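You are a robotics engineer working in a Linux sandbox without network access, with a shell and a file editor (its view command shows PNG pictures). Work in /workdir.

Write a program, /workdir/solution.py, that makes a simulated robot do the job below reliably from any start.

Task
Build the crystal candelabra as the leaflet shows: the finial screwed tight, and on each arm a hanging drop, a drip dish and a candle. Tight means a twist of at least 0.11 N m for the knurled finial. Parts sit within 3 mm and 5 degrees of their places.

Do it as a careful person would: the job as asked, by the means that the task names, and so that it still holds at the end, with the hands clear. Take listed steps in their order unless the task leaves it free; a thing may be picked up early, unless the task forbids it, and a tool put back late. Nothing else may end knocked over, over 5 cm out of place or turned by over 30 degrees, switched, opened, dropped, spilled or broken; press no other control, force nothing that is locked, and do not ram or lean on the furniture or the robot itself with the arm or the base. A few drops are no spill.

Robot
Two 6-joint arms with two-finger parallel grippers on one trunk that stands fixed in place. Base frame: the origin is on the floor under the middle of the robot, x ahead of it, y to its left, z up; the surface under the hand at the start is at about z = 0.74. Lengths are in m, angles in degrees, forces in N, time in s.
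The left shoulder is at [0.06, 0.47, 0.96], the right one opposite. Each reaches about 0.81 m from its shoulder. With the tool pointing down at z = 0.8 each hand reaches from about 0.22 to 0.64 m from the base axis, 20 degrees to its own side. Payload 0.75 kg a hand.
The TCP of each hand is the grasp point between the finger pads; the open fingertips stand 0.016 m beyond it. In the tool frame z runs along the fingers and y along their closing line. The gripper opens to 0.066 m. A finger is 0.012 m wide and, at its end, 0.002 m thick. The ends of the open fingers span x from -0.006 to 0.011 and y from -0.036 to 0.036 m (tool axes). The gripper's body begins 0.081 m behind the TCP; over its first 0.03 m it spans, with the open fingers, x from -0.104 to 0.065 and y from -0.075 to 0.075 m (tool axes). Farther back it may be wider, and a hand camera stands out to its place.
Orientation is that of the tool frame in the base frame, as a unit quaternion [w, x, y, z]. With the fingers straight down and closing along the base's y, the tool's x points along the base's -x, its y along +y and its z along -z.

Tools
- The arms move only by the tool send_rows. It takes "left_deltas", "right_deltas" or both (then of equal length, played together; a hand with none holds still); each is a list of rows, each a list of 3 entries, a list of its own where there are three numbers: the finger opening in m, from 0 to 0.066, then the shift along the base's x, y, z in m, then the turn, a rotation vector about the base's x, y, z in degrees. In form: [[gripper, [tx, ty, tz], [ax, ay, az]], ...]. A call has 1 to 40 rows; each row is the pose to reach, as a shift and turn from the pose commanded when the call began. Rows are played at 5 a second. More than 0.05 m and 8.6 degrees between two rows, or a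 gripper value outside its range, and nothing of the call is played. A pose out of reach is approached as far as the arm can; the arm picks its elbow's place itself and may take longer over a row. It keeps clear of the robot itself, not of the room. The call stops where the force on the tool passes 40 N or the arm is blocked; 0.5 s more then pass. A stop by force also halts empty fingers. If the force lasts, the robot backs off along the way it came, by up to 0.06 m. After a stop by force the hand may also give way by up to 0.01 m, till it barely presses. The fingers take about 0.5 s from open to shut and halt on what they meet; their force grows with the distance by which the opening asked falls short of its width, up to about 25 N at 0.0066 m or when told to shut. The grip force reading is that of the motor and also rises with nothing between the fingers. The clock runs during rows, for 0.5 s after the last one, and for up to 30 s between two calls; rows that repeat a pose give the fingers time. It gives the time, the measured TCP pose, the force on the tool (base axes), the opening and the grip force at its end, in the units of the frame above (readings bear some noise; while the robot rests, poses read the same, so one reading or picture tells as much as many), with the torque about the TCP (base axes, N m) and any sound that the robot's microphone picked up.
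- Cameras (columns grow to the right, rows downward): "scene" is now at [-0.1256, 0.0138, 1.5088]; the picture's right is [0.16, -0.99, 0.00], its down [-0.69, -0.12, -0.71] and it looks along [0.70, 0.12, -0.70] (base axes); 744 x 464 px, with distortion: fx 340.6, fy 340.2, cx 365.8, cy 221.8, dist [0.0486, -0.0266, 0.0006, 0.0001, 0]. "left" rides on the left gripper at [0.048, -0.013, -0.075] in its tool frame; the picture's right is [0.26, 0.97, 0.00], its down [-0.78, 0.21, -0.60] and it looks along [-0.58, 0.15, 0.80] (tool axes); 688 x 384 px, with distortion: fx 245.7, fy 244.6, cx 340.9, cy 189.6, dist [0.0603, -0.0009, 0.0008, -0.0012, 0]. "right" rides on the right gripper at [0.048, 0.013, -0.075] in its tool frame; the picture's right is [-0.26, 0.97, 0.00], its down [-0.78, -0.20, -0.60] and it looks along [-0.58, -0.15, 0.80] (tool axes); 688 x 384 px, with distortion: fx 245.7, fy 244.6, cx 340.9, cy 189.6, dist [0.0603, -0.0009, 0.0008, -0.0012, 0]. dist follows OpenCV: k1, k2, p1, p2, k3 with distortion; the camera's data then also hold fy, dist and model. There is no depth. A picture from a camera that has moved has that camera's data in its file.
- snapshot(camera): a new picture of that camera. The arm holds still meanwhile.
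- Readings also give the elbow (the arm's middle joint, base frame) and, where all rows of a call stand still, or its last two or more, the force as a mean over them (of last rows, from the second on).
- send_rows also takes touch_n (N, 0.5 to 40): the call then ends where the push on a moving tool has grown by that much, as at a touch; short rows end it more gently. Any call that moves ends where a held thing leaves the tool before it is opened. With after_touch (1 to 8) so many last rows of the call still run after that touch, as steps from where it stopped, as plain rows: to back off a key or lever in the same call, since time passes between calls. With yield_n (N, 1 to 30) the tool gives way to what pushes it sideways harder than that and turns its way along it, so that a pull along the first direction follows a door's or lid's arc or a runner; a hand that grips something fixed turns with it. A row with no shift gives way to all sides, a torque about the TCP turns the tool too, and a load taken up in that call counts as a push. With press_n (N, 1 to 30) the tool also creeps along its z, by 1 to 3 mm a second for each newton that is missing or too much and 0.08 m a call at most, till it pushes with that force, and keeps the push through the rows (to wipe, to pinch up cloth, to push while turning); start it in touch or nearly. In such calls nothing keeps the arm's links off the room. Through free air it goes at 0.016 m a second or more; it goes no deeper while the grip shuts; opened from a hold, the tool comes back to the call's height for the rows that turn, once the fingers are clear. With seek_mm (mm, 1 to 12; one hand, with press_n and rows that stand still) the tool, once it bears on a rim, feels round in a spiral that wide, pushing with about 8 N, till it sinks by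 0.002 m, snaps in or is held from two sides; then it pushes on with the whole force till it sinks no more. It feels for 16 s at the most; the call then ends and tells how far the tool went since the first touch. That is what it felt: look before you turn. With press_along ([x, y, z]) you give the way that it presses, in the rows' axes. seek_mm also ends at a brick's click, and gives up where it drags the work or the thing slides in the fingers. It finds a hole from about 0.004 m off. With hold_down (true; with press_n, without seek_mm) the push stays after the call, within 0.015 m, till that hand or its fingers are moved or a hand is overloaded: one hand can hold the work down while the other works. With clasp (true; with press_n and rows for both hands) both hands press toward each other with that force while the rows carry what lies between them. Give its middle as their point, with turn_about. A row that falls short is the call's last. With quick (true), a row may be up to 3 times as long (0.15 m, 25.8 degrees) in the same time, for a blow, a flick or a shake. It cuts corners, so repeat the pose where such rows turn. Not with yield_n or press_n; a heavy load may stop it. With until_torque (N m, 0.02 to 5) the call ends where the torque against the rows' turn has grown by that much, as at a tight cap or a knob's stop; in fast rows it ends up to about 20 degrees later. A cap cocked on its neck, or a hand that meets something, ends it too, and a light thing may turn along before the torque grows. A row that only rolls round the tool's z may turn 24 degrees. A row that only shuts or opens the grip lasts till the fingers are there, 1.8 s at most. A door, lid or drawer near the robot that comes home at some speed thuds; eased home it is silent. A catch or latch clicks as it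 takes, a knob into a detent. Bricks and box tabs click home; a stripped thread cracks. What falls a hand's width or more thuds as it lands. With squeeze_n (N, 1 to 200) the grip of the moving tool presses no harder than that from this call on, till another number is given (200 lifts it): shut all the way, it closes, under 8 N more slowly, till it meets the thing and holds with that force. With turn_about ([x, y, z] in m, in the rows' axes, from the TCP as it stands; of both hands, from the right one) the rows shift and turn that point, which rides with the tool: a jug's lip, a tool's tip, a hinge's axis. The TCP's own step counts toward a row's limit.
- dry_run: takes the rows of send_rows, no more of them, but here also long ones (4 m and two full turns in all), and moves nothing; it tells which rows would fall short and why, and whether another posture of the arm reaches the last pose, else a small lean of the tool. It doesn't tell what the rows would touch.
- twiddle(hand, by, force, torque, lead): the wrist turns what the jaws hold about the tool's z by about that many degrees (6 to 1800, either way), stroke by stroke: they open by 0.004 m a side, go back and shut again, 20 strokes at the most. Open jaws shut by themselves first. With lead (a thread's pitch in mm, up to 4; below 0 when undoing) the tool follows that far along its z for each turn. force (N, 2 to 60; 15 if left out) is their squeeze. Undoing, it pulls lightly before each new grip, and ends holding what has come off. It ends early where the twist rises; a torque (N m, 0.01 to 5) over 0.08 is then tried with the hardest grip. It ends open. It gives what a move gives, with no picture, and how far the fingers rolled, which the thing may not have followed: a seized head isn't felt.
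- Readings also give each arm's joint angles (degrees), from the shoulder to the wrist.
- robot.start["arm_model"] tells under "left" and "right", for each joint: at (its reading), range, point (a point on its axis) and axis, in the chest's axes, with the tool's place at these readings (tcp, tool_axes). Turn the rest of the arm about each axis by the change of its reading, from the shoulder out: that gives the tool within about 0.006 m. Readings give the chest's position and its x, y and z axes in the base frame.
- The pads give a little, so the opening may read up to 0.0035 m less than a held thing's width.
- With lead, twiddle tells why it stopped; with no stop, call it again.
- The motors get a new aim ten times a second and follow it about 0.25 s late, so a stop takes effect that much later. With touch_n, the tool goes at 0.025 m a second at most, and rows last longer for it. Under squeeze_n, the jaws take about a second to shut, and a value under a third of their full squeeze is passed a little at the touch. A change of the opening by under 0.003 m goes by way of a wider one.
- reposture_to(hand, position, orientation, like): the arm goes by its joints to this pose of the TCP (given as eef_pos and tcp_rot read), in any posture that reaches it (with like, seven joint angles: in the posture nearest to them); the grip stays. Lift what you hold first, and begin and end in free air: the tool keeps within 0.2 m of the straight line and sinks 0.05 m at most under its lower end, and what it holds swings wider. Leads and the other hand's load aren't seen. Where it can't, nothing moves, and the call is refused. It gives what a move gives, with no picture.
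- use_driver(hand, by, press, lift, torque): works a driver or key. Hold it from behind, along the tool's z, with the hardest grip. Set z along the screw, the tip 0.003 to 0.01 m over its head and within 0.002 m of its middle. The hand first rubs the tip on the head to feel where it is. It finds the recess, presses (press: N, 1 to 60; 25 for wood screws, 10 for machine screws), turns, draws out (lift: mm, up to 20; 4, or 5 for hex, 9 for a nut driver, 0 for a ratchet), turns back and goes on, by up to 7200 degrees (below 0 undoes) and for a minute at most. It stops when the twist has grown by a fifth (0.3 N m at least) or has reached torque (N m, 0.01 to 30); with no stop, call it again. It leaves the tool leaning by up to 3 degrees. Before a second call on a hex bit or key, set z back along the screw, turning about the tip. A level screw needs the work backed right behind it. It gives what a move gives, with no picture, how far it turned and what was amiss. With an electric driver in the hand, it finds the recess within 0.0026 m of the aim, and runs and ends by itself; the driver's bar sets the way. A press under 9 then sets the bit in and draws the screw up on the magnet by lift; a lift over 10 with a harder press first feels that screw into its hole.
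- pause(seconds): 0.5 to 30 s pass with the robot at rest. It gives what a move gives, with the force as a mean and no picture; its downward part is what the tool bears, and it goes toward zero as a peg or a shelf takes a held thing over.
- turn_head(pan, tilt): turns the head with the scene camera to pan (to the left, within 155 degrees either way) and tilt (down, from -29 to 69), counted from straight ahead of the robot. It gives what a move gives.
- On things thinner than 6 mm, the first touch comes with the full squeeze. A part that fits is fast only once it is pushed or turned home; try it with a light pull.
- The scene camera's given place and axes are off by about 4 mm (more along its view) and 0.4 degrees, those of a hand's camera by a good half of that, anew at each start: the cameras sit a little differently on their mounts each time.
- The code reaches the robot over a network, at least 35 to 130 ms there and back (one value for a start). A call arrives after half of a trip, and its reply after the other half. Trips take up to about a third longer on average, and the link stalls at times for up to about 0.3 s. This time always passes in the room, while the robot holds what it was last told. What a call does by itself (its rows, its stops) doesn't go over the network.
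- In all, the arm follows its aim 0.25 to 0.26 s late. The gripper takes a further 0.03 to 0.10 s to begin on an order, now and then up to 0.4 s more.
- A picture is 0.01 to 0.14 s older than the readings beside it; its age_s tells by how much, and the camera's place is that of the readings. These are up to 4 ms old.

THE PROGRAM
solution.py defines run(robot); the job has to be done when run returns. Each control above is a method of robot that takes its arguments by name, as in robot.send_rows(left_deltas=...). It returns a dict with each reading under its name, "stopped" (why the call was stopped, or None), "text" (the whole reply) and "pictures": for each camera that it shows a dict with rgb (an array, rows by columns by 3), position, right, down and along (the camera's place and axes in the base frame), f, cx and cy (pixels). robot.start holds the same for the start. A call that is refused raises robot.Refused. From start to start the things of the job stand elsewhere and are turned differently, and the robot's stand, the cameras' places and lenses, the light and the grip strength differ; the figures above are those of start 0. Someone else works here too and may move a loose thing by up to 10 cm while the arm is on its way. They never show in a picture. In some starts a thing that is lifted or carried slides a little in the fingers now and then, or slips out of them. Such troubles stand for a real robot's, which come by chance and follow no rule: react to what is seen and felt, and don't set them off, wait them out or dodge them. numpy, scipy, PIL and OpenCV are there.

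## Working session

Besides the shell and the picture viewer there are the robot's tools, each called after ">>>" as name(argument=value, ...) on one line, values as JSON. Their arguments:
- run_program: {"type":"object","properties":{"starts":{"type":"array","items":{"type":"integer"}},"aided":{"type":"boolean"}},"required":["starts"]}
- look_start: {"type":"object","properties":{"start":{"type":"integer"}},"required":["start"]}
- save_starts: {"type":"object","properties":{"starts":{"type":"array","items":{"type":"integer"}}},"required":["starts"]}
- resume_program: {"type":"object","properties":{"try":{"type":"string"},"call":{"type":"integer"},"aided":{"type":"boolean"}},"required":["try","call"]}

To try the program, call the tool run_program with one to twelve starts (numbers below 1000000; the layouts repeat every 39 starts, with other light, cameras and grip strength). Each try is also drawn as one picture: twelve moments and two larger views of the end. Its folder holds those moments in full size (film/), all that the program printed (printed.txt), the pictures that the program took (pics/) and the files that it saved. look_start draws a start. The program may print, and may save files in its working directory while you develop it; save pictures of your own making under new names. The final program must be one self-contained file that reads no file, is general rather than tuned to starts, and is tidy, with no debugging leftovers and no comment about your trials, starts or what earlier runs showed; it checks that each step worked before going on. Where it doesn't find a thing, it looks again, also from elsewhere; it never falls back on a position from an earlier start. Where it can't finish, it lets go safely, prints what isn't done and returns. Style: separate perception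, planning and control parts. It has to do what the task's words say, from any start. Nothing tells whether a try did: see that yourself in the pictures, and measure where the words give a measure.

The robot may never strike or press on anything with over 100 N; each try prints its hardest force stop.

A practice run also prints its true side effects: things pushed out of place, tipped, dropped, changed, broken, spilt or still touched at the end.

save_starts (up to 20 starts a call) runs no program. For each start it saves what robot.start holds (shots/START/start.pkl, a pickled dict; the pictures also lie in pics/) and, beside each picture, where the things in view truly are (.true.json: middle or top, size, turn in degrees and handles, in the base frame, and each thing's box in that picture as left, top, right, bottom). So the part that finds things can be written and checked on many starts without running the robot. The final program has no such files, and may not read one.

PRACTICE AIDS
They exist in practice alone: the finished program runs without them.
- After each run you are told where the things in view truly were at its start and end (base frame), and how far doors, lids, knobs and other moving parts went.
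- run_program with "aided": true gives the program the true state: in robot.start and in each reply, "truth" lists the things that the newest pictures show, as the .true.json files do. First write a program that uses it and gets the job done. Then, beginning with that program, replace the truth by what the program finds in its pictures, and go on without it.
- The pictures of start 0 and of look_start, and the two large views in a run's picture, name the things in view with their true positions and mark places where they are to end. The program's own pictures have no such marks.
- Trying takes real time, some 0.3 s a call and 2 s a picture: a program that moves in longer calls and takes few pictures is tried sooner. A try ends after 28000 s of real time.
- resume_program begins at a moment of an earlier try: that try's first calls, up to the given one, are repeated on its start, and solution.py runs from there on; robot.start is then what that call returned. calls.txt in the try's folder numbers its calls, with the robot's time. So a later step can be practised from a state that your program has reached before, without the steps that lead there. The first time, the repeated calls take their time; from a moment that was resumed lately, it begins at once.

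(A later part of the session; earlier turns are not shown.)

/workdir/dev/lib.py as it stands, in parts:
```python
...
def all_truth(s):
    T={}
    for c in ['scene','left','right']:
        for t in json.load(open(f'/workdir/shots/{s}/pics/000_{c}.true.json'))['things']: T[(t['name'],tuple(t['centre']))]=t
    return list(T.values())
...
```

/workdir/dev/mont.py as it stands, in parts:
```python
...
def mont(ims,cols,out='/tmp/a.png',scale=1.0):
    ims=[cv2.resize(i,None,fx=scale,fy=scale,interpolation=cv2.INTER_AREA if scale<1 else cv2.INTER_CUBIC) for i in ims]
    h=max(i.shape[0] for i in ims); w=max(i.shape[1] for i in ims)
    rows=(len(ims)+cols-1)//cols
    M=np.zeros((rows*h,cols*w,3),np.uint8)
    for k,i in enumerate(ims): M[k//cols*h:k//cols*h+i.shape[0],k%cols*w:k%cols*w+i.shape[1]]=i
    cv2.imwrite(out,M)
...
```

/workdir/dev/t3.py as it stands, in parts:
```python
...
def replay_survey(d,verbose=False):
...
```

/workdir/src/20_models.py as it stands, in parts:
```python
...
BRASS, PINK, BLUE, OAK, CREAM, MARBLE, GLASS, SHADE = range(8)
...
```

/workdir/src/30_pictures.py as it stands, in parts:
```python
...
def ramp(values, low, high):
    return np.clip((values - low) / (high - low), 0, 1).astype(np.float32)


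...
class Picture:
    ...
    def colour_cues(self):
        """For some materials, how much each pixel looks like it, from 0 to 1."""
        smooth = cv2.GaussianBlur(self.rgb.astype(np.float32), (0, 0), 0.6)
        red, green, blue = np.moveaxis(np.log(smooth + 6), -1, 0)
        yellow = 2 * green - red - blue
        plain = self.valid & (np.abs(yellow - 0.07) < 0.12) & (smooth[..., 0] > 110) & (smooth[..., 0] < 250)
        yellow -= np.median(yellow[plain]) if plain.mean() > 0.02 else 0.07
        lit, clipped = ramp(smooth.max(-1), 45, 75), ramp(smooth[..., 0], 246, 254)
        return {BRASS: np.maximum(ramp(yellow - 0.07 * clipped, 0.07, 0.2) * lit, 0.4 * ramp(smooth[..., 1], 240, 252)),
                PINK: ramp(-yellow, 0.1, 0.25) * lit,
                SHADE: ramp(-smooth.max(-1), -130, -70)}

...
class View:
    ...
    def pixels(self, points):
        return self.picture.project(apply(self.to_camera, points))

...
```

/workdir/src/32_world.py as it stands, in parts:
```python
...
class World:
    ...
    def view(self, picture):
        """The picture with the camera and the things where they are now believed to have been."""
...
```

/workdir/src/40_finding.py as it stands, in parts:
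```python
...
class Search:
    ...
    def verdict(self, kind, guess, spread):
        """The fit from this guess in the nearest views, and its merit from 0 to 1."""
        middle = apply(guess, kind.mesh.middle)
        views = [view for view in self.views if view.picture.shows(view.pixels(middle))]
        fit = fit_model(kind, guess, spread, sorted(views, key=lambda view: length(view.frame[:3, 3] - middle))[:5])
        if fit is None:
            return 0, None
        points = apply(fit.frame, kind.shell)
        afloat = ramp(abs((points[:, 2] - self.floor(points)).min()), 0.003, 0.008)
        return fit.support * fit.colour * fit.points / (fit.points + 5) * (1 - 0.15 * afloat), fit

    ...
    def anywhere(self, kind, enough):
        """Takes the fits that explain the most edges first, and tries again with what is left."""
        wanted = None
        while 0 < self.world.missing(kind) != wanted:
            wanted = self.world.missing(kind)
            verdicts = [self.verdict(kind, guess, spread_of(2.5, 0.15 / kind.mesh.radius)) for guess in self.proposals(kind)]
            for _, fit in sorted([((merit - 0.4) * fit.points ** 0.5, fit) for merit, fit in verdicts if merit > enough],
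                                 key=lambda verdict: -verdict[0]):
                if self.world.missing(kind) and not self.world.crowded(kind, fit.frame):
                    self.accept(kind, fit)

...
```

```bash
cd /workdir && cat src/50_planning.py src/60_control.py
```

```text
# ======================================================================================================================
# Planning
# ======================================================================================================================

SPINS = pose(turn=turns_about(2, np.arange(0, 360, 15)))
STANDOFF = 0.06  # how far behind a grasp the hand waits and looks
LIFT = 0.05
HANDOVER_COST = 2.5


def backed(tools, distance):
    return shifted(tools, -distance * tools[..., :3, 2])


def shortfall(value, wanted):
    """Nothing where the value is as wanted, and up to 1 as it falls to zero."""
    return np.clip(1 - value / wanted, 0, 1)


@dataclass
class Choice:
    cost: float
    limb: Limb
    grasp: Grasp
    tool: np.ndarray  # where the tool is when it grips or lets go
    seat: object = None


@dataclass(eq=False)
class Seat:
    """A place for a part on the stand or on an arm."""
    kind: Kind
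    base: Body
    local: np.ndarray
    part: Body = None

    @property
    def frame(self):
        return self.base.frame @ self.local


class Planner:
    """Chooses grasps and collision-free ways in the world as it is believed to be."""

    def __init__(self, world, room):
        self.world, self.room = world, room

    def held_by(self, limb):
        return next((body for body in self.world.bodies if body.parent is limb), None)

    def solids(self, limb, skip=()):
        return [(body.kind, body.frame) for body in self.world.bodies if body.parent is not limb and body not in skip]

    @staticmethod
    def gaps(centres, radii, solids, room=None):
        """For each set of spheres, the least gap to the solids and the room; wide gaps are not told exactly."""
        points, radii = centres.reshape(-1, 3), np.broadcast_to(radii, centres.shape[:-1]).ravel()
        gaps = np.full(len(points), 0.03) if room is None else room.distance(points) - radii
        low, high, squares = points.min(0), points.max(0), (points ** 2).sum(1)
        for kind, frame in solids:
            middle, reach = apply(frame, kind.mesh.middle), kind.mesh.radius + 0.03 + radii.max()
            if (middle > low - reach).all() and (middle < high + reach).all():
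                near = np.flatnonzero(squares - 2 * points @ middle + middle @ middle < reach ** 2)
                gaps[near] = np.minimum(gaps[near], kind.distance(apply(inverse(frame), points[near])) - radii[near])
        return gaps.reshape(centres.shape[:-1]).min(-1)

    def arm_gaps(self, limb, joints, opening, solids):
        """The arm's least gap to the room, the solids and its own forearm, for an array of postures."""
        centres, radii = limb.spheres(joints, opening)
        own = np.linalg.norm(centres[..., -7:-3, :] - centres[..., -11:-10, :], axis=-1).min(-1) - 0.066
        return np.minimum(self.gaps(centres, radii, solids, self.room), np.where(own > 0, 1, own))

    def travel_gaps(self, limb, joints, opening):
        """The least gap of the arm and its load to everything, the other arm included."""
        solids, held = self.solids(limb), self.held_by(limb)
        gaps = self.arm_gaps(limb, joints, opening, solids)
        centres, radii = limb.spheres(joints, opening)
        if held is not None:
            load = apply(limb.linkage(joints)[0] @ held.local, held.kind.shell)
            gaps = np.minimum(gaps, self.gaps(load, 0.002, solids, self.room))
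            centres, radii = np.concatenate([centres, load[:, ::3]], 1), np.r_[radii, np.full(load[:, ::3].shape[1], 0.008)]
        other = self.other(limb)
        return np.minimum(gaps, sphere_gaps(centres, radii, *other.spheres(other.joints, other.opening)))

    def other(self, limb):
        return next(other for other in self.world.limbs.values() if other is not limb)

    def route(self, limb, goal, opening):
        """Postures that lead to the goal with room to spare, or None."""
        start, random = limb.joints, np.random.default_rng(0)
        shares = np.r_[np.zeros(40), np.ones(40), random.uniform(size=60)][:, None]
        rise, fold = random.uniform(2, 32, len(shares)), random.uniform(-0.5, 1.5, len(shares))
        detours = np.c_[0 * rise, -rise, fold * rise, 0 * rise, (1 - fold) * rise, 0 * rise]
        detours += random.normal(size=detours.shape) * [0.25, 0, 0, 0.4, 0.5, 0.3] * rise[:, None]
        posts = np.clip(start + shares * (goal - start) + detours, JOINT_LOW + 2, JOINT_HIGH - 2)
        above = shifted(limb.linkage(np.array([start, goal]))[0][:, None], np.outer([0.03, 0.07, 0.12], Z))
        straight_up, room = limb.joints_for(above.reshape(-1, 4, 4))
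        posts = np.r_[[start, goal], straight_up[room > 0], posts]
        gaps = self.travel_gaps(limb, posts, opening)
        posts = posts[(gaps > 0.012) | (np.arange(len(posts)) < 2)]
        ends = limb.spheres(posts[:2], opening)[0][:, [0, -11]]
        lengths = np.linalg.norm((posts[:, None] - posts) * [9, 9, 6, 3, 3, 1.5], axis=-1) * MM + 0.04

        def clear(a, b, margin):
            joints = np.linspace(posts[a], posts[b], 2 + int(lengths[a, b] / 0.012))
            gone = np.linalg.norm(limb.spheres(joints, opening)[0][:, None, [0, -11]] - ends, axis=-1).max(-1)
            wanted = np.minimum((np.minimum(gaps[:2] - 0.002, 0.6 * gaps[:2]) + 0.2 * gone).min(1), margin)
            return (self.travel_gaps(limb, joints, opening) >= wanted).all()

        for margin in (0.025, 0.012):
            graph, known = lengths.copy(), set()
            for _ in range(250):
                before = dijkstra(graph, indices=1, return_predecessors=True)[1]
                if before[0] < 0:
                    break
                path = [0]
                while path[-1] != 1:
                    path.append(before[path[-1]])
                for a, b in zip(path, path[1:]):
                    if (a, b) not in known and not clear(a, b, margin):
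                        graph[a, b] = graph[b, a] = 0
                        break
                    known.add((a, b))
                else:
                    return posts[path[1:]]
        return None

    def rate(self, limb, grasps, frame, kind, stages, solids):
        """The cost of each grasp at each spin of a part at this frame; stages(tools) lists the frames to pass."""
        spins = SPINS if kind.round else SPINS[:1]
        tools = frame @ spins @ np.array([grasp.frame for grasp in grasps])[:, None]
        joints, room = limb.joints_for(np.array(stages(tools)))
        swing = np.abs(joints - joints[0]).max((0, -1))
        room = np.where(swing < 45, room.min(0), -1)
        gaps = np.full(room.shape, -1.0)
        openings = np.array([grasp.opening for grasp in grasps])[:, None]
        for opening in np.unique(openings):
            chosen = np.argwhere((room > 1) & (openings == opening))
            gaps[tuple(chosen.T)] = 1
            for stage in joints:
                if len(chosen):
                    which = tuple(chosen.T)
                    gaps[which] = np.minimum(gaps[which], self.arm_gaps(limb, stage[which], opening, solids))
                    chosen = chosen[gaps[which] > 0.001]
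        costs = (np.array([grasp.cost for grasp in grasps])[:, None] + 3 * shortfall(gaps, 0.012) ** 2
                 + 2 * shortfall(room, 14) ** 2 + swing / 40 + 0.4 * (1 + tools[..., 2, 2]) + 0.6 * np.maximum(tools[..., 2, 0], 0))
        return np.where(gaps > 0.001, costs, np.inf), tools

    def best_spins(self, limb, grasps, costs, tools, seat=None):
        return [Choice(row.min(), limb, grasp, frames[row.argmin()], seat) for grasp, row, frames in zip(grasps, costs, tools)]

    def pickings(self, limb, body):
        """For each grasp of the body's kind, the best way to take the body up with it."""
        def stages(tools):
            return [tools, backed(tools, 0.025), backed(tools, STANDOFF), shifted(tools, LIFT * Z)]
        grasps = body.kind.grasps
        return self.best_spins(limb, grasps, *self.rate(limb, grasps, body.frame, body.kind, stages, self.solids(limb, [body])))

    def placings(self, limb, kind, grasps, seats, skip=()):
        """For each grasp, the best way to put a part held so onto one of the seats."""
        options = []
        for seat in seats:
            def stages(tools):
                return ([tools, backed(tools, 0.02), backed(tools, 0.05)]
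                        + [shifted(tools, seat.frame[:3, :3] @ offset) for offset in WAYS_IN[kind][::2]])
            options.append(self.best_spins(limb, grasps, *self.rate(limb, grasps, seat.frame, kind, stages,
                                                                    self.solids(limb, skip)), seat))
        return [min(row, key=lambda choice: choice.cost) for row in zip(*options)]

    def worth(self, kind, seats, skip):
        """For each limb and grasp, the cost still to come once the part is held so, hand-overs included."""
        direct = {limb: np.array([choice.cost for choice in self.placings(limb, kind, kind.grasps, seats, skip)])
                  for limb in self.world.limbs.values()}
        worth = direct
        for _ in range(2):
            worth = {limb: np.minimum(direct[limb], HANDOVER_COST + kind.costs
                                      + np.where(kind.partners, worth[self.other(limb)], np.inf).min(1)) for limb in direct}
        return worth

    def best_picks(self, bodies, seats):
        """Ways to take up one of these loose parts, as (choice, body), the cheapest first."""
        worth = self.worth(bodies[0].kind, seats, bodies if len(bodies) == 1 else ())
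        options = []
        for body, limb in itertools.product(bodies, worth):
            for choice, later in zip(self.pickings(limb, body), worth[limb]):
                choice.cost += later
                if np.isfinite(choice.cost):
                    options.append((choice, body))
        return sorted(options, key=lambda option: option[0].cost)

    def handover(self, giver, body, worth):
        """The cheapest way to pass the held body on: the taker's choice and the giver's tool frame, or None."""
        taker, kind, held = self.other(giver), body.kind, inverse(body.local)
        spins = SPINS if kind.round else SPINS[:1]
        mine = hand_spheres(giver.opening + 0.01)
        mine = np.concatenate([np.c_[apply(backed(held, back), mine[:, :3]), mine[:, 3]] for back in (0, 0.03)])
        options = []
        for index in np.argsort(worth)[:min(120, np.isfinite(worth).sum())]:
            grasp = kind.grasps[index]
            tools, yours = spins @ grasp.frame, hand_spheres(grasp.opening)
            gaps = np.min([sphere_gaps(apply(backed(tools, back), yours[:, :3]), yours[:, 3], mine[:, :3], mine[:, 3])
                           for back in (0, 0.03)], axis=0)
            costs = worth[index] + 3 * shortfall(gaps, 0.014) ** 2 + 0.5 * (1 + tools[:, :3, 2] @ held[:3, 2])
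            options += [(costs[k], index, tools[k]) for k in np.argsort(costs)[:3] if gaps[k] > 0.003]
        best = None
        for cost, index, tool in sorted(options, key=lambda option: option[0])[:40]:
            if best is not None and cost + 0.5 > best[0].cost:
                break
            extra, frame = self.meeting(giver, body, tool, kind.grasps[index])
            if np.isfinite(extra) and (best is None or cost + extra < best[0].cost):
                best = Choice(cost + extra, taker, kind.grasps[index], frame @ tool), frame @ held
        return best

    def meeting(self, giver, body, tool, grasp):
        """Where a part is best held out for the other hand, whose tool is given in the part's frame."""
        taker, held = self.other(giver), inverse(body.local)
        across = unit(held[:3, 2] - tool[:3, 2])
        toward = unit(shoulder(taker.side) - shoulder(giver.side))
        turns = (turns_about(2, np.array([-20, 0, 20]))[:, None, None] @ turns_about(0, np.array([-25, 0, 25]))[:, None]
                 @ turns_about(1, np.arange(0, 360, 30)) @ aligning(across, toward)).reshape(-1, 3, 3)
        spots = np.array(list(itertools.product((0.36, 0.45), (-0.2, -0.1, 0, 0.1, 0.2), (0.93, 1.02, 1.12))))
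        frames = pose(spots[:, None] - turns @ body.kind.mesh.middle, turns).reshape(-1, 4, 4)
        hands = [(giver, held, giver.opening + 0.016), (taker, tool, grasp.opening)]
        solved = [limb.joints_for(np.array([frames @ local, backed(frames @ local, STANDOFF)])) for limb, local, _ in hands]
        room = np.min([np.where(np.abs(joints[1] - joints[0]).max(1) < 35, room.min(0), -1) for joints, room in solved], axis=0)
        costs = 2 * shortfall(room, 20) ** 2 + 2 * (frames[:, 2, 3] - 0.9)
        costs += np.abs(solved[0][0][0] - giver.joints).max(1) / 400
        chosen = np.argsort(np.where(room > 3, costs, np.inf))[:min(150, (room > 3).sum())]
        if not len(chosen):
            return np.inf, None
        solids = self.solids(giver)
        gaps = np.min([self.arm_gaps(limb, joints[:, chosen], opening, solids).min(0)
                       for (limb, _, opening), (joints, _) in zip(hands, solved)]
                      + [self.gaps(apply(frames[chosen], body.kind.shell), 0, solids, self.room)], axis=0)
        costs = np.where(gaps > 0.02, costs[chosen], np.inf)
        return costs.min(), frames[chosen[costs.argmin()]]

    def viewpoint(self, limb, point, distance, avoid=()):
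        """A free posture from which the hand's camera sees the point well, from a new direction; or None."""
        mount = self.world.cameras[limb.side].local
        leans, turns, rolls = np.meshgrid([10, 25, 40, 55], np.arange(0, 360, 20), np.arange(0, 360, 45))
        turn = turns_about(2, turns.ravel()) @ turns_about(1, 180 - leans.ravel()) @ turns_about(2, rolls.ravel())
        sight = unit(mount[:3, 2] - 0.35 * mount[:3, 1])  # the picture's upper half is free of the fingers
        tools = pose(point - turn @ (mount[:3, 3] + distance * sight), turn)
        joints, room = limb.joints_for(tools)
        sights = turn @ sight
        costs = shortfall(room, 15) + np.abs((joints - limb.joints) * [1, 1, 1, 0.5, 0.5, 0.3]).max(1) / 100
        costs += 3 * np.maximum(sights[:, 2] + 0.8, 0) + sum(4 * ramp(sights @ other, 0.75, 1) for other in avoid)
        chosen = np.argsort(np.where(room > 3, costs, np.inf))[:min(80, (room > 3).sum())]
        if not len(chosen):
            return None
        eyes = apply(tools[chosen], mount[None, :3, 3])
        lines = point + (eyes - point) * np.linspace(0.3, 0.9, 12)[:, None]
        costs = costs[chosen] + 2 * shortfall(self.gaps(lines, 0, self.solids(limb)), 0.015)
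        costs = np.where(self.travel_gaps(limb, joints[chosen], 0.066) > 0.025, costs, np.inf)
        return joints[chosen[costs.argmin()]] if np.isfinite(costs.min()) else None


def sphere_gaps(centres, radii, others, other_radii):
    """For each set of spheres, the least gap to one other set."""
    squares = (centres ** 2).sum(-1)[..., None] + (others ** 2).sum(-1) - 2 * centres @ others.T
    return (np.sqrt(np.maximum(squares, 0)) - radii[:, None] - other_radii).min((-1, -2))


# ======================================================================================================================
# Control
# ======================================================================================================================


class Setback(Exception):
    """A step did not work out; the job looks again and tries anew."""


def tool_reading(reply, side):
    return pose(reply[f"{side}_eef_pos"], Rotation.from_quat(np.roll(reply[f"{side}_tcp_rot"], -1)).as_matrix())


def posture_reading(reply, side):
    return joints_for(side, tool_reading(reply, side))[0], reply[f"{side}_opening"]


class Friction:
    """Learns where each joint comes to rest: off its command by a bias, and short of it by a dead band."""

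    def __init__(self):
        self.values = np.array([[0, 0.7, 0, 0, 0, 0], [0.2, 1.15, 0.35, 0.25, 0.4, 0.1]]).T
        self.covariance = np.array([np.diag([0.5, 0.2 * band]) ** 2 for band in self.values[:, 1]])

    def lead(self, directions):
        """How far beyond its goal the command must lie for a joint that moves in this direction."""
        return directions * self.values[:, 1] - self.values[:, 0]

    def learn(self, directions, leads, travel):
        for joint, band in enumerate(self.values[:, 1]):
            self.covariance[joint] += np.diag([0.3, 0.1]) ** 2 * band ** 2 * (0.01 + min(travel / 30, 2))
            if directions[joint]:
                row = np.array([-1, directions[joint]])
                gain = self.covariance[joint] @ row / (row @ self.covariance[joint] @ row + 0.02 ** 2)
                self.values[joint] += gain * (leads[joint] - row @ self.values[joint])
                self.covariance[joint] -= np.outer(gain, row @ self.covariance[joint])


class Hand:
    """Moves one arm along joint paths and to precise frames, and works its gripper and camera."""

    def __init__(self, rig, side):
        self.rig, self.side, self.limb = rig, side, rig.world.limbs[side]
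        self.command, self.opening, self.friction = self.limb.joints, self.limb.opening, Friction()
        self.mount = inverse(tool_reading(rig.robot.start, side)) @ given_frame(rig.robot.start["pictures"][side])
        rig.world.mount_camera(side, self.mount)

    def play(self, commands, **options):
        """Sends joint commands as rows; returns why the robot stopped, or None."""
        frames, reason = list(forward(self.side, np.array(commands))), None
        while frames and reason is None:
            origin, rows = forward(self.side, self.command), []
            while frames and len(rows) < 40 and (not rows or length(rows[-1][2]) < 140):
                step = difference(frames.pop(0), origin)
                rows.append([float(self.opening), step[:3].tolist(), np.degrees(step[3:]).tolist()])
                self.command, commands = commands[0], commands[1:]
            reply = self.rig.call("send_rows", **{f"{self.side}_deltas": rows}, **options)
            reason = reply["stopped"]
            if reason is not None or "commanded pose is now" in reply["text"]:
                self.command = self.limb.joints
        return reason

    def follow(self, path, pace=0.03, free=True, **options):
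        """Leads the joints through the postures, at most pace metres a row, allowing for their friction."""
        start = last = self.limb.joints
        commands, leads, directions, runs = [self.command], self.command - start, np.zeros(6), np.zeros(6)
        for goal in path:
            way = np.where(np.abs(goal - last) > 0.008, np.sign(goal - last), 0)
            runs = np.where(way == directions, runs, 0) + np.abs(goal - last)
            directions = np.where(way, way, directions)
            commands += between(self.side, commands[-1], last + np.where(way, self.friction.lead(0.85 * way), leads), 0.04)
            leads = np.where(way, self.friction.lead(way), leads)
            commands += between(self.side, last + leads, goal + leads, pace)
            last = goal
        reason = self.play(commands[1:] + commands[-1:], **options)
        if free and reason is None:
            moved = directions * (self.limb.joints - (last - directions * runs)) > 0.03
            self.friction.learn(directions * moved, self.command - self.limb.joints, np.abs(last - start).max())
        return reason

    def travel(self, path):
        reason = self.follow(path)
        if reason is not None:
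            raise Setback(f"the {self.side} arm stopped on its way ({reason})")

    def slide(self, tool, pace=0.008, **options):
        """Moves the true tool along a straight line to this frame."""
        start = self.limb.frame
        step = difference(tool, start)
        count = 1 + int(max(length(step[:3]) / 0.012, length(step[3:]) / 0.1))
        path, room = self.limb.joints_for(np.array([nudged(start, step * k / count) for k in range(1, count + 1)]))
        if room.min() < -3.5 or np.abs(np.diff(np.r_[[self.limb.joints], path], axis=0)).max() > 30:
            raise Setback(f"the {self.side} arm cannot reach along the line")
        return self.follow(path, pace, **options)

    def miss(self, tool, point):
        """How far a point of the tool is from where it would be with the tool at that frame."""
        return apply(self.limb.frame, point) - apply(tool, point)

    def settle(self, tool, tolerance, point=PAD, loose=None):
        """Brings a point of the tool to its place; errors along the loose direction count less."""
        for _ in range(5):
            error = self.miss(tool, point)
            if loose is not None:
                error = error - 0.8 * loose * (error @ loose)
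            if length(error) < tolerance and length(difference(self.limb.frame, tool)[3:]) < 0.012:
                return
            reason = self.slide(tool)
            if reason is not None:
                raise Setback(f"the {self.side} arm stopped ({reason})")

    def rest(self):
        """Takes the pull off the joints, so that nothing springs when the fingers open."""
        self.play(between(self.side, self.command, self.limb.joints + self.friction.lead(np.zeros(6)), 0.02))

    def grip(self, opening, **options):
        self.opening = opening
        self.play([self.command] * 2, **options)


def between(side, start, goal, pace):
    """Postures from start to goal, so close that the tool moves at most pace metres and 6 degrees between two."""
    frames = forward(side, np.linspace(start, goal, 9))
    steps = np.array([difference(b, a) for a, b in zip(frames, frames[1:])])
    rows = 8 * max(np.linalg.norm(steps[:, :3], axis=1).max() / pace, np.linalg.norm(steps[:, 3:], axis=1).max() / 0.1,
                   np.abs(goal - start).max() / 80)
    return list(np.linspace(start, goal, int(np.ceil(rows)) + 1)[1:]) or [goal]


class Rig:
    """The robot's calls, with every reading passed on to the world estimate."""

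    def __init__(self, robot):
        self.robot = robot
        self.world = World({side: posture_reading(robot.start, side) for side in SIDES})
        self.hands = {side: Hand(self, side) for side in SIDES}

    def call(self, name, **arguments):
        reply = getattr(self.robot, name)(**arguments)
        self.world.set_postures({side: posture_reading(reply, side) for side in SIDES})
        return reply

    def picture(self, camera):
        data = self.robot.snapshot(camera=camera)["pictures"][camera]
        if camera in self.hands:
            tool = given_frame(data) @ inverse(self.hands[camera].mount)
            self.world.set_postures({camera: (joints_for(camera, tool)[0], self.world.limbs[camera].opening)})
        elif camera not in self.world.cameras:
            self.world.mount_camera(camera, given_frame(data))
        return Picture(camera, data, self.world.postures())
```

```bash
cd /workdir && for f in dev/lib.py dev/tail.py dev/build.py dev/x1.py dev/t1.py dev/t3.py dev/mont.py dev/feas.py; do echo "### $f"; cat $f; done
```

```text
### dev/lib.py
import glob,sys,pickle,json,time
sys.path.insert(0,'/workdir/dev')
for _f in sorted(glob.glob('/workdir/src/[0-9]*.py')): exec(compile(open(_f).read(),_f,'exec'))
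from mont import mont
NAMES={'scroll arm':ARM,'candelabra stand':STAND,'pink glass column':COLUMN,'knurled finial':FINIAL,'pink drip dish':DISH,'cream candle':CANDLE,'crystal drop':DROP,'arm board':ARM_BOARD,'candle board':CANDLE_BOARD}
def all_truth(s):
    T={}
    for c in ['scene','left','right']:
        for t in json.load(open(f'/workdir/shots/{s}/pics/000_{c}.true.json'))['things']: T[(t['name'],tuple(t['centre']))]=t
    return list(T.values())
def truth_frame(t):
    k=NAMES[t['name']]; R=about(Z,t['yaw']-(30 if k is STAND else 0))
    R=R@(about(Y,t['tilt']) if k is ARM and t['tilt']<8 else about(X,t['tilt']))
    mid={CANDLE:[0,0,0.061],ARM_BOARD:[0,0,.024],CANDLE_BOARD:[0,0,.024]}.get(k,k.mesh.middle)
    return k,pose(np.array(t['centre'])-R@mid,R)
def load_calls(d):
    out=[]; f=open(f'/workdir/runs/{d}/calls.pkl','rb')
    while True:
        try: out.append(pickle.load(f))
        except (EOFError,pickle.UnpicklingError): break
    files=sorted([p for p in glob.glob(f'/workdir/runs/{d}/pics/*.png') if '/000_' not in p],key=lambda p:int(p.split('/')[-1].split('_')[0]))
    snaps=[c for c in out if c[0]=='snapshot']
    for (n,k,o),p in zip(snaps,files[len(files)-len(snaps):] if len(files)>len(snaps)+1 else files):
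        assert k['camera'] in p,(p,k); o['pictures'][k['camera']]['file']=p
    return out
def call_picture(d,i,c,data):
    if 'rgb' not in data:
        data=dict(data); data['rgb']=cv2.imread(data['file'])[...,::-1].copy()
    return data
np.set_printoptions(precision=2,suppress=True,linewidth=200)
### dev/tail.py


# ---- development only ----
import pickle, time, traceback, sys, io
_LOG = open("log.txt", "w")
np.set_printoptions(precision=1, suppress=True, linewidth=200)
def LOG(*a):
    print(f"[{REC.count if REC else 0}]", *a, file=_LOG, flush=True)
REC = None
class Rec:
    def __init__(s, r):
        s._r = r; s.start = r.start; s.Refused = r.Refused; s.count = 0; s.file = open("calls.pkl", "wb"); s.last = r.start
        pickle.dump(("start", {}, r.start), s.file); s.truth = {}
    def __getattr__(s, n):
        def f(**k):
            s.count += 1
            try: out = getattr(s._r, n)(**k)
            except s.Refused as e:
                LOG("REFUSED", n, e); pickle.dump((n, k, str(e)), s.file); raise
            slim = dict(out); slim["pictures"] = {c: {a: b for a, b in d.items() if a != "rgb"} for c, d in (out.get("pictures") or {}).items()}
            pickle.dump((n, k, slim), s.file); s.file.flush()
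            if n != "snapshot": s.last = out
            if out.get("truth"): s.truth = out["truth"]
            if out.get("stopped"): LOG("stopped:", out["stopped"])
            return out
        return f
### dev/build.py
import sys,glob
src="".join(open(f).read() for f in sorted(glob.glob('/workdir/src/[0-9]*.py')))
for f in sys.argv[1:]: src+=open('/workdir/dev/'+f+'.py').read()
compile(src,'solution.py','exec'); open('/workdir/solution.py','w').write(src); print(len(src.splitlines()),'lines')
### dev/x1.py

def tool_at(side, position, lean, swing=0):
    sign = -handedness(side)
    return pose(np.array(position) * [1, sign, 1], about(Z, sign * swing) @ about(Y, 180 - lean))
SURVEY = [((0.26, 0.48, 1.1), 10, 10), ((0.46, 0.48, 1.04), 0, 10), ((0.45, 0.22, 1.05), 0, -25), ((0.28, 0.2, 1.05), 10, -25)]
def run(robot):
    global REC
    REC = robot = Rec(robot)
    rig = Rig(robot)
    for side, hand in rig.hands.items():
        hand.opening = 0.066
        up = np.clip(hand.limb.joints - [0, 25, 0, 0, 0, 0], JOINT_LOW, JOINT_HIGH)
        goal = joints_for(side, tool_at(side, *SURVEY[0]))
        LOG(side, hand.limb.joints, goal)
        hand.travel([up, goal[0]])
        LOG("err", hand.limb.joints - goal[0], hand.friction.values.T.round(2).tolist())
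    rig.call("turn_head", pan=7, tilt=45)
    rig.picture("scene")
    for side, hand in rig.hands.items():
        rig.picture(side)
        for spot in SURVEY[1:] + SURVEY[:1]:
            goal = joints_for(side, tool_at(side, *spot))
            hand.travel([goal[0]])
            LOG(side, goal, "err", (hand.limb.joints - goal[0]).round(2).tolist(), hand.friction.values.T.round(2).tolist())
            if spot is not SURVEY[0]:
                rig.picture(side)
    side, hand = "left", rig.hands["left"]
    hand.travel([joints_for(side, tool_at(side, (0.4, 0.25, 1.06), 15, -25))[0]])
    base = hand.limb.frame
    random = np.random.default_rng(0)
    for size in (20, 5, 2, 1, 5, 2):
        goal = nudged(base, np.r_[unit(random.normal(size=3)) * size * MM, 0, 0, 0])
        for k in range(3):
            hand.slide(goal)
            e = difference(hand.limb.frame, goal)
            LOG("fine", size, k, (e[:3] * 1e3).round(2).tolist(), np.degrees(e[3:]).round(2).tolist())
            if length(e[:3]) < 0.0003: break
### dev/t1.py
from lib import *
def reading(r,side): return pose(r[side+'_eef_pos'],Rotation.from_quat(np.roll(r[side+'_tcp_rot'],-1)).as_matrix())
def postures(r): return {s:(joints_for(s,reading(r,s))[0],r[s+'_opening']) for s in SIDES}
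def overlay(view,bodies,scale=2):
    im=cv2.resize(view.picture.rgb[...,::-1],None,fx=scale,fy=scale,interpolation=cv2.INTER_CUBIC)
    for b in bodies:
        if view.may_show(b.kind.mesh,b.frame):
            for u in view.outline(b.kind.mesh,b.frame,b,500).pixels: cv2.circle(im,tuple(int(a) for a in ((u+0.5)*scale-0.5)*4),int(2*scale),(0,0,255) if b.misses else (0,160,0),-1,cv2.LINE_AA,2)
    return im[::-1,::-1].copy() if view.picture.camera!='scene' else im
if __name__=='__main__':
  TC={S['s']:S for S in pickle.load(open('truecams.pkl','rb'))}; rng=np.random.default_rng(1); ims=[]
  for s in map(int,sys.argv[1:]):
    C=pickle.load(open(f'/workdir/runs/008_start{s}/calls.pkl','rb')); st=C[0][2]; w=World(postures(st)); mounts={}
    for side in SIDES:
        mounts[side]=inverse(reading(st,side))@given_frame(st['pictures'][side]); w.mount_camera(side,mounts[side])
        f=w.observe_fingers(Picture(side,st['pictures'][side],w.postures())); print(side,round(f.support,2),f.points,np.round(difference(w.cameras[side].local,mounts[side])[:3]*1e3,1))
    for o in TC[s]['objs']:
        k=NAMES[o['name']]; T=o['T']@pose(turn=about(Z,-30 if k is STAND else 0)); sp=spread_of([3,3,0.4],[0.2,0.2,2]) if k is not ARM else spread_of([3,3,1],[1,1,2])
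        b=w.add(k,nudged(T,np.sqrt(np.diag(sp))*rng.normal(size=6)),sp); b.true=T
    i=0
    for n,k,o in C[1:]:
        if n=='send_rows': w.set_postures(postures(o))
        if n=='snapshot':
            c=k['camera']; d=o['pictures'][c]; t0=time.time()
            if c=='scene':
                if c not in w.cameras: w.mount_camera(c,given_frame(d))
            else: w.set_postures({c:(joints_for(c,given_frame(d)@inverse(mounts[c]))[0],w.limbs[c].opening)})
            p=Picture(c,d,w.postures()); pre=w.cameras[c].frame; seen=w.observe(p); t1=time.time()-t0
            S=w.all(STAND)[0]; al=S.true@inverse(S.frame); e=difference(al@w.cameras[c].frame,TC[s]['pics'][i]['T']); e0=difference(w.cameras[c].frame,pre); i+=1
            print(s,c,'%.2fs'%t1,'jump %.1f %.2f'%(length(e0[:3])*1e3,np.degrees(length(e0[3:]))),'err %.1f %.2f'%(length(e[:3])*1e3,np.degrees(length(e[3:]))),' '.join('%s%d/%d'%(b.kind.name[:2],f.support*100,f.surprise) for b,f in seen.items()),'MISS',[b.kind.name for b in w.bodies if b.misses])
            ims.append(overlay(w.view(p),w.bodies))
    print([(b.kind.name[:3],*np.round((al@b.frame-b.true)[:3,3]*1e3,1).tolist()) for b in w.bodies],w.limbs['left'].zeros.round(1))
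  mont(ims[:6],2,scale=0.55)
### dev/t3.py
from lib import *
from t1 import overlay
def replay_survey(d,verbose=False):
    C=load_calls(d); st=C[0][2]; w=World({s:posture_reading(st,s) for s in SIDES}); mounts={}; pics=[]
    for side in SIDES:
        mounts[side]=inverse(tool_reading(st,side))@given_frame(st['pictures'][side]); w.mount_camera(side,mounts[side])
        w.observe_fingers(Picture(side,st['pictures'][side],w.postures()))
    for i,(n,k,o) in enumerate(C[1:],1):
        if n!='snapshot': w.set_postures({s:posture_reading(o,s) for s in SIDES}); continue
        c=k['camera']; data=call_picture(d,i,c,o['pictures'][c])
        if c=='scene': w.mount_camera(c,given_frame(data))
        else: w.set_postures({c:(joints_for(c,given_frame(data)@inverse(mounts[c]))[0],w.limbs[c].opening)})
        p=Picture(c,data,w.postures()); pics.append(p)
        if c=='scene':
            v=w.view(p)
            for kind,f in find_boards(v): w.add(kind,f,spread_of([8,8,0.3],[0.1,0.1,2]))
            S=w.add(STAND,find_stand(v),spread_of([8,8,0.3],[0.1,0.1,5])); S.local=S.local@pose(turn=about(Z,socket_turn([v],S)[0]))
        seen=w.observe(p)
        t,dk=socket_turn([w.view(p)],S)
        if verbose: print(c,' '.join('%s %d/%d'%(b.kind.name[:7],f.support*100,f.surprise) for b,f in seen.items()),'MISS',[b.kind.name for b in w.bodies if b.misses],'turn',t,round(dk,2))
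    return w,pics
def compare(w,s):
    T=[t for t in all_truth(s%39) if t['name'] in NAMES]; out=[]; off=(w.all(STAND)[0].frame[:3,3]-[t for t in T if 'stand' in t['name']][0]['centre'])*[1,1,0]
    for t in T:
        k=NAMES[t['name']]; c=np.array(t['centre'])+off; bs=w.all(k)
        if not bs: out.append('NO '+k.name); continue
        mid=lambda b:apply(b.frame,{CANDLE:[0,0,0.061],ARM_BOARD:[0,0,.024],CANDLE_BOARD:[0,0,.024]}.get(k,k.mesh.middle))
        b=min(bs,key=lambda b:length(mid(b)-c)); e=length(mid(b)-c)*1e3; tilt=angle_between(b.frame[:3,2],Z)
        out+=['%s%.0f/%.0f'%(k.name[:3],e,tilt-t['tilt'])]*bool(e>5 or abs(tilt-t['tilt'])>5)
    return ' '.join(sorted(out))
if __name__=='__main__':
    ims=[]
    for s in map(int,sys.argv[1:]):
        w,pics=replay_survey(f'012_start{s}'); t0=time.time()
        se=Search(w,pics); 
        if len(sys.argv)<4:
            v0=se.verdict
            def vv(kind,g,sp):
                m,f=v0(kind,g,sp)
                if f: print('  ',kind.name,apply(f.frame,kind.mesh.middle).round(3),int(angle_between(f.frame[:3,2],Z)),'m%.2f s%.2f c%.2f n%d'%(m,f.support,f.colour,f.points))
                return m,f
            se.verdict=vv
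        se.run()
        print(s,'%.1fs'%(time.time()-t0),compare(w,s),'| yaw err %.1f'%wrapped(heading(w.all(STAND)[0].frame[:3,0])-[t for t in all_truth(s) if 'stand' in t['name']][0]['yaw']+30,120))
        ims+=[overlay(w.view(p),w.bodies) for p in pics]
    if len(ims)<10: mont(ims,3,scale=0.45)
### dev/mont.py
import sys,cv2,numpy as np
def mont(ims,cols,out='/tmp/a.png',scale=1.0):
    ims=[cv2.resize(i,None,fx=scale,fy=scale,interpolation=cv2.INTER_AREA if scale<1 else cv2.INTER_CUBIC) for i in ims]
    h=max(i.shape[0] for i in ims); w=max(i.shape[1] for i in ims)
    rows=(len(ims)+cols-1)//cols
    M=np.zeros((rows*h,cols*w,3),np.uint8)
    for k,i in enumerate(ims): M[k//cols*h:k//cols*h+i.shape[0],k%cols*w:k%cols*w+i.shape[1]]=i
    cv2.imwrite(out,M)
if __name__=='__main__':
    cols=int(sys.argv[1]); sc=float(sys.argv[2]); rot=sys.argv[3]=='r'
    ims=[]
    for f in sys.argv[4:]:
        i=cv2.imread(f)
        if rot and 'scene' not in f: i=i[::-1,::-1].copy()
        cv2.putText(i,f.split('/')[-1][:-4],(3,14),0,0.5,(0,255,0),1); ims.append(i)
    mont(ims,cols,scale=sc)
### dev/feas.py
from lib import *
SP=pose(turn=turns_about(2,np.arange(0,360,15)))
def clear(side,q,op,bodies):
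    T,el=linkage(side,q); S=hand_spheres(op); P=apply(T,S[:,:3]); w=P[:,-1]
    fa=w[:,None]+(el-w)[:,None]*np.linspace(0.12,0.8,6)[:,None]; P=np.concatenate([P,fa],1); r=np.r_[S[:,3],[0.036]*6]
    d=P[...,2]-TABLE-r
    for k,F in bodies:
        L=apply(inverse(F),P.reshape(-1,3)); near=np.flatnonzero(((L-k.mesh.middle)**2).sum(1)<(k.mesh.radius+0.06)**2)
        df=d.reshape(-1); df[near]=np.minimum(df[near],k.distance(L[near])-r[near%len(r)])
    br=P[:,len(S)-4]-w; ax=unit(el-w); t=np.maximum((br*ax).sum(1),0)
    return np.minimum(d.min(1),np.linalg.norm(br-ax*t[:,None],axis=1)-0.064)
def place(side,k,seat,bodies):
    out=[]
    G=np.array([g.frame for g in k.grasps]); sp=SP if k.round else SP[:1]
    T=(seat@sp)[None]@G[:,None]; gi=np.repeat(np.arange(len(G)),len(sp)); T=T.reshape(-1,4,4)
    ways=[T]+[shifted(T,seat[:3,:3]@o) for o in WAYS_IN[k][::2]]+[shifted(T,-0.04*T[:,:3,2])]
    Q,room=joints_for(side,np.array(ways)); ok=(room>0).all(0)&(np.abs(Q-Q[0]).max((0,2))<50)
    c=np.full(len(T),-1.)
    for w in {g.width for g in k.grasps}:
        i=np.flatnonzero(ok&(np.array([g.width for g in k.grasps])[gi]==w))
        if not len(i): continue
        op=min(w+0.016,0.066)
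        c[i]=np.minimum(np.min([clear(side,q[i],op,bodies) for q in Q],0),np.min([clear(side,q[i],op,[(k,seat)]) for q in Q[[0,-1]]],0)+0.002)
    return gi,T,c,room.min(0)
if __name__=='__main__':
  t0=time.time()
  for s in range(39):
    th=[truth_frame(t) for t in all_truth(s) if t['name'] in NAMES]; S=[F for k,F in th if k is STAND][0]
    B=[(k,F) for k,F in th if k in(STAND,CANDLE,CANDLE_BOARD,DROP)]; line=f'{s:2d} '
    def rep(k,seat):
        r=''
        for side in SIDES:
            gi,T,c,room=place(side,k,seat,B); ok=(c>0.003)&(room>2)
            r+=('%3d'%np.degrees(np.arccos(-T[ok,2,2])).min() if ok.any() else '  -')
        B.append((k,seat)); return r+'|'
    line+='col'+rep(COLUMN,S@SEATS[COLUMN])+'fin'+rep(FINIAL,S@SEATS[FINIAL])+' arm'
    for o in SOCKETS: line+=rep(ARM,S@o)
    for k in (DROP,DISH,CANDLE):
        B[:]=[b for b in B if b[0] is not k]; line+=' '+k.name[:4]
        for o in SOCKETS: line+=rep(k,S@o@SEATS[k])
    print(line)
  print(time.time()-t0)
```

View /workdir/start0/pics/000_scene.png

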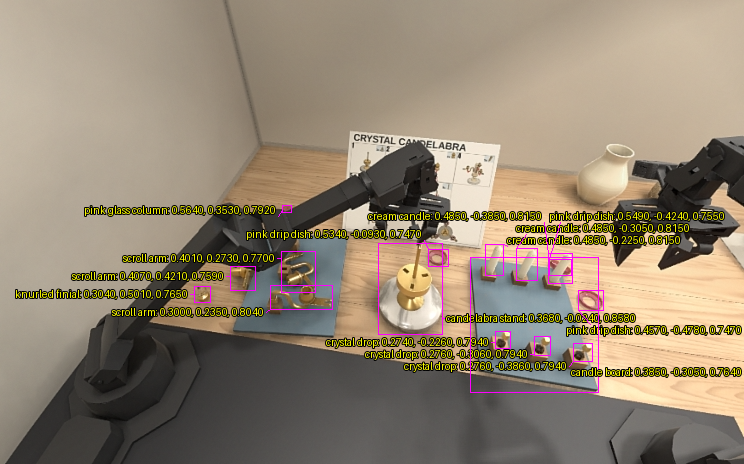

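```bash
cd /workdir && python dev/t3.py 17 | tail -40
```

```text
   candle [ 0.52 -0.3   0.82] 0 m0.93 s0.97 c1.00 n115
   arm [0.45 0.39 0.78] 67 m0.17 s0.42 c0.48 n469
   arm [0.45 0.39 0.78] 55 m0.13 s0.36 c0.42 n485
   arm [0.45 0.38 0.77] 79 m0.38 s0.75 c0.59 n659
   arm [0.45 0.38 0.77] 67 m0.30 s0.62 c0.57 n641
   arm [0.46 0.39 0.79] 143 m0.08 s0.25 c0.37 n505
   arm [0.46 0.39 0.79] 155 m0.08 s0.27 c0.37 n475
   arm [0.49 0.4  0.77] 37 m0.20 s0.41 c0.60 n412
   arm [0.49 0.39 0.77] 27 m0.19 s0.36 c0.63 n407
   arm [0.46 0.37 0.78] 152 m0.06 s0.20 c0.32 n578
   arm [0.47 0.39 0.79] 119 m0.08 s0.23 c0.39 n483
   column [0.53 0.55 0.81] 0 m0.78 s0.79 c1.00 n414
   column [0.53 0.55 0.81] 179 m0.29 s0.36 c0.80 n390
   column [0.56 0.58 0.77] 90 m0.16 s0.24 c0.69 n357
   dish [ 0.42 -0.25  0.76] 0 m0.66 s0.74 c0.89 n597
   dish [ 0.42 -0.26  0.77] 175 m0.80 s0.86 c1.00 n282
   dish [ 0.33 -0.06  0.75] 0 m0.62 s0.70 c0.90 n441
   dish [0.3  0.18 0.75] 1 m0.63 s0.72 c0.89 n420
   dish [ 0.33 -0.06  0.75] 177 m0.80 s0.87 c1.00 n195
   dish [0.3  0.18 0.75] 174 m0.74 s0.80 c1.00 n190
   finial [0.46 0.4  0.77] 97 m0.39 s0.44 c0.92 n131
   finial [0.48 0.39 0.77] 97 m0.36 s0.45 c0.85 n168
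   finial [0.49 0.4  0.77] 104 m0.50 s0.57 c0.92 n152
   finial [0.48 0.4  0.77] 104 m0.38 s0.43 c0.90 n169
   finial [0.47 0.39 0.77] 90 m0.63 s0.84 c0.92 n90
   finial [0.46 0.38 0.77] 90 m0.33 s0.42 c0.83 n90
   finial [0.45 0.39 0.77] 98 m0.44 s0.49 c0.95 n102
   finial [0.47 0.4  0.77] 89 m0.38 s0.46 c0.92 n139
   finial [0.48 0.38 0.77] 98 m0.36 s0.45 c0.91 n163
   finial [0.48 0.38 0.77] 86 m0.43 s0.51 c0.89 n142
   drop [0.61 0.47 0.76] 89 m0.18 s0.36 c0.56 n50
   drop [0.56 0.47 0.76] 93 m0.21 s0.30 c0.78 n40
   drop [0.46 0.38 0.8 ] 172 m0.16 s0.38 c0.45 n53
   drop [0.46 0.33 0.75] 90 m0.25 s0.45 c0.58 n97
   drop [0.58 0.49 0.76] 91 m0.13 s0.29 c0.49 n69
   drop [0.61 0.49 0.76] 87 m0.54 s0.64 c0.96 n47
   drop [0.44 0.41 0.76] 88 m0.24 s0.38 c0.67 n90
   drop [0.42 0.33 0.75] 89 m0.24 s0.46 c0.54 n122
   drop [ 0.31 -0.3   0.79] 4 m0.47 s0.89 c0.59 n44
17 17.2s arm115/-80 dis6/178 dis7/175 dro78/-0 fin144/90 | yaw err 0.2
```

```bash
cd /workdir && cat > /tmp/v.py <<'E'
import sys; sys.path.insert(0,'/workdir/dev')
from t3 import *
ims=[]
for s,c in ((17,(0.45,0.38,0.77)),(0,(0.405,0.40,0.76)),(22,None),(27,None)):
    w,pics=replay_survey(f'012_start{s}')
    if c is None: c=[t for t in all_truth(s) if t['name']=='scroll arm' and t['tilt']>30][0]['centre']
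    for p in pics[1:4]:
        v=w.view(p); u=v.pixels(np.array(c))
        cr=lambda im:cv2.getRectSubPix(im,(130,110),tuple(map(float,u)))
        b=p.cues[BRASS]
        ims+=[cr(p.rgb[...,::-1].copy()),cr(np.dstack([(b*255).astype(np.uint8)]*3))]
mont(ims,6,scale=2)
E
python /tmp/v.py
```

```text
(no output)
```

View /tmp/a.png

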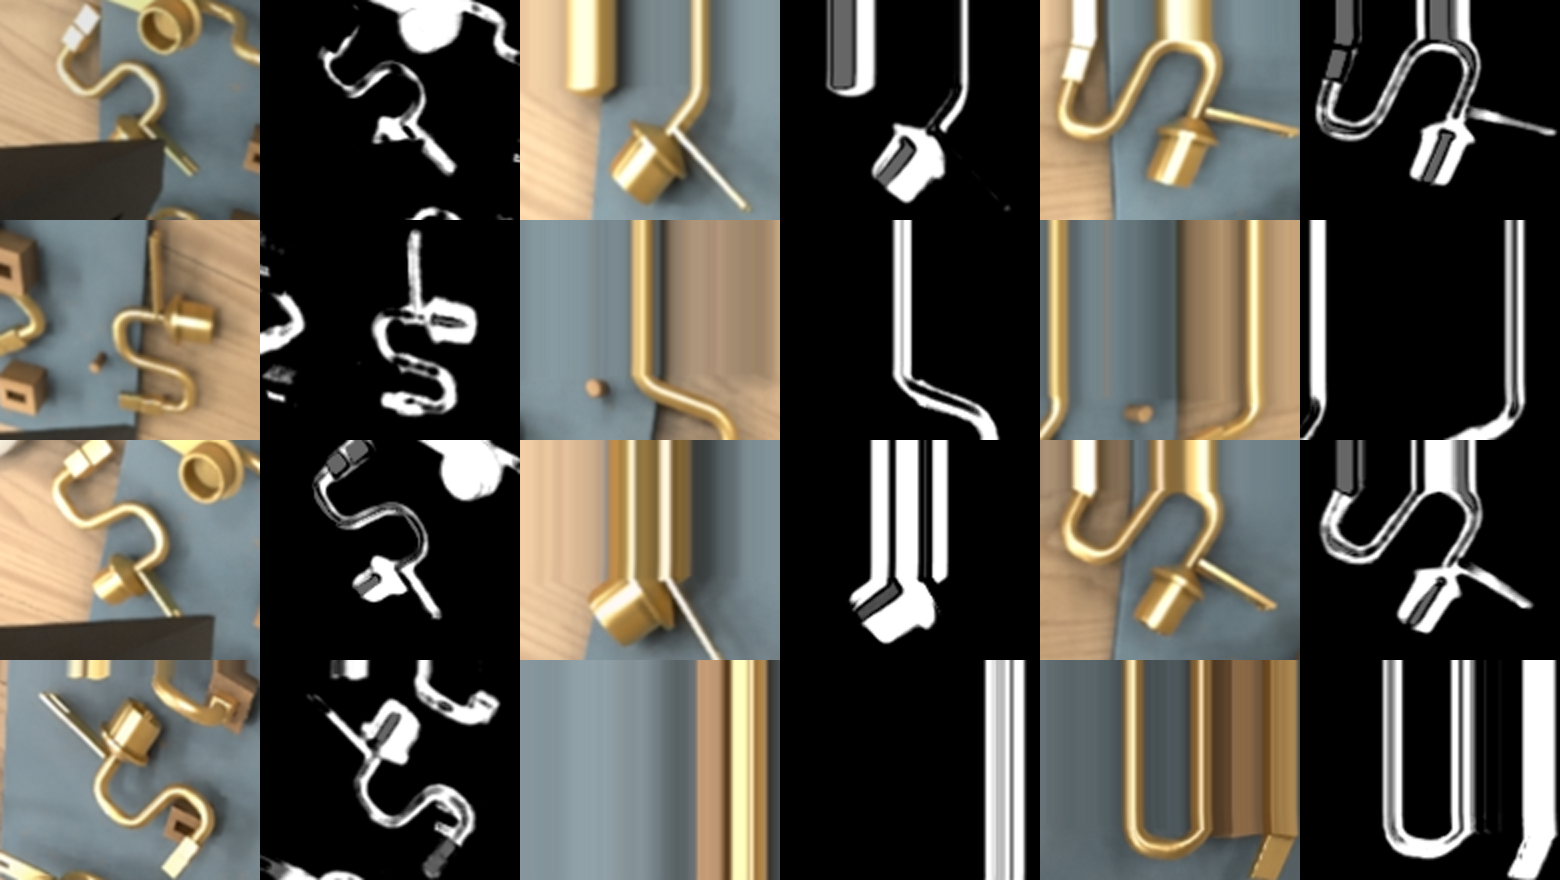

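```bash
cd /workdir && python - <<'E'
import re
p='src/30_pictures.py'; s=open(p).read()
old=s[s.index("        return {BRASS: np.maximum(ramp(yellow"):s.index("                PINK: ramp(")]
new='''        brass = ramp(yellow - 0.07 * clipped, 0.07, 0.2) * lit
        streak = ramp(cv2.morphologyEx(smooth[..., 1], cv2.MORPH_TOPHAT, np.ones((11, 11))), 15, 45) * ramp(red - blue, 0.03, 0.1)
        shine = np.maximum(streak, ramp(smooth[..., 1], 236, 250)) * (0.4 + 0.5 * cv2.dilate(brass, np.ones((9, 9))))
        return {BRASS: np.maximum(brass, shine),
'''
s=s.replace(old,new); open(p,'w').write(s)
p='src/40_finding.py'; s=open(p).read()
s=s.replace("return fit.support * fit.colour * fit.points / (fit.points + 5) * (1 - 0.15 * afloat), fit",
"return fit.support * fit.colour ** 0.7 * fit.points / (fit.points + 5) * (1 - 0.15 * afloat), fit")
s=s.replace("[((merit - 0.4) * fit.points ** 0.5, fit)","[((merit - 0.3) * fit.points, fit)")
open(p,'w').write(s)
E
python /tmp/v.py; (python dev/t3.py 0 2 4 6 9 13 > /tmp/o1 & python dev/t3.py 17 20 22 27 33 36 > /tmp/o2; wait); cat /tmp/o1 /tmp/o2
```

```text
0 16.5s arm115/-79 fin234/89 | yaw err 0.6
2 7.5s fin20/88 | yaw err 0.1
4 13.4s fin3/7 | yaw err -0.2
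6 20.9s fin3/6 | yaw err -0.1
9 17.5s fin20/86 | yaw err 0.5
13 8.1s fin3/6 | yaw err -0.4
17 14.9s  | yaw err 0.2
20 10.8s  | yaw err 0.0
22 13.7s fin3/6 | yaw err -0.3
27 15.4s arm88/-96 fin191/90 | yaw err 0.1
33 10.5s fin19/90 | yaw err 0.6
36 12.7s fin19/84 | yaw err -0.1
```

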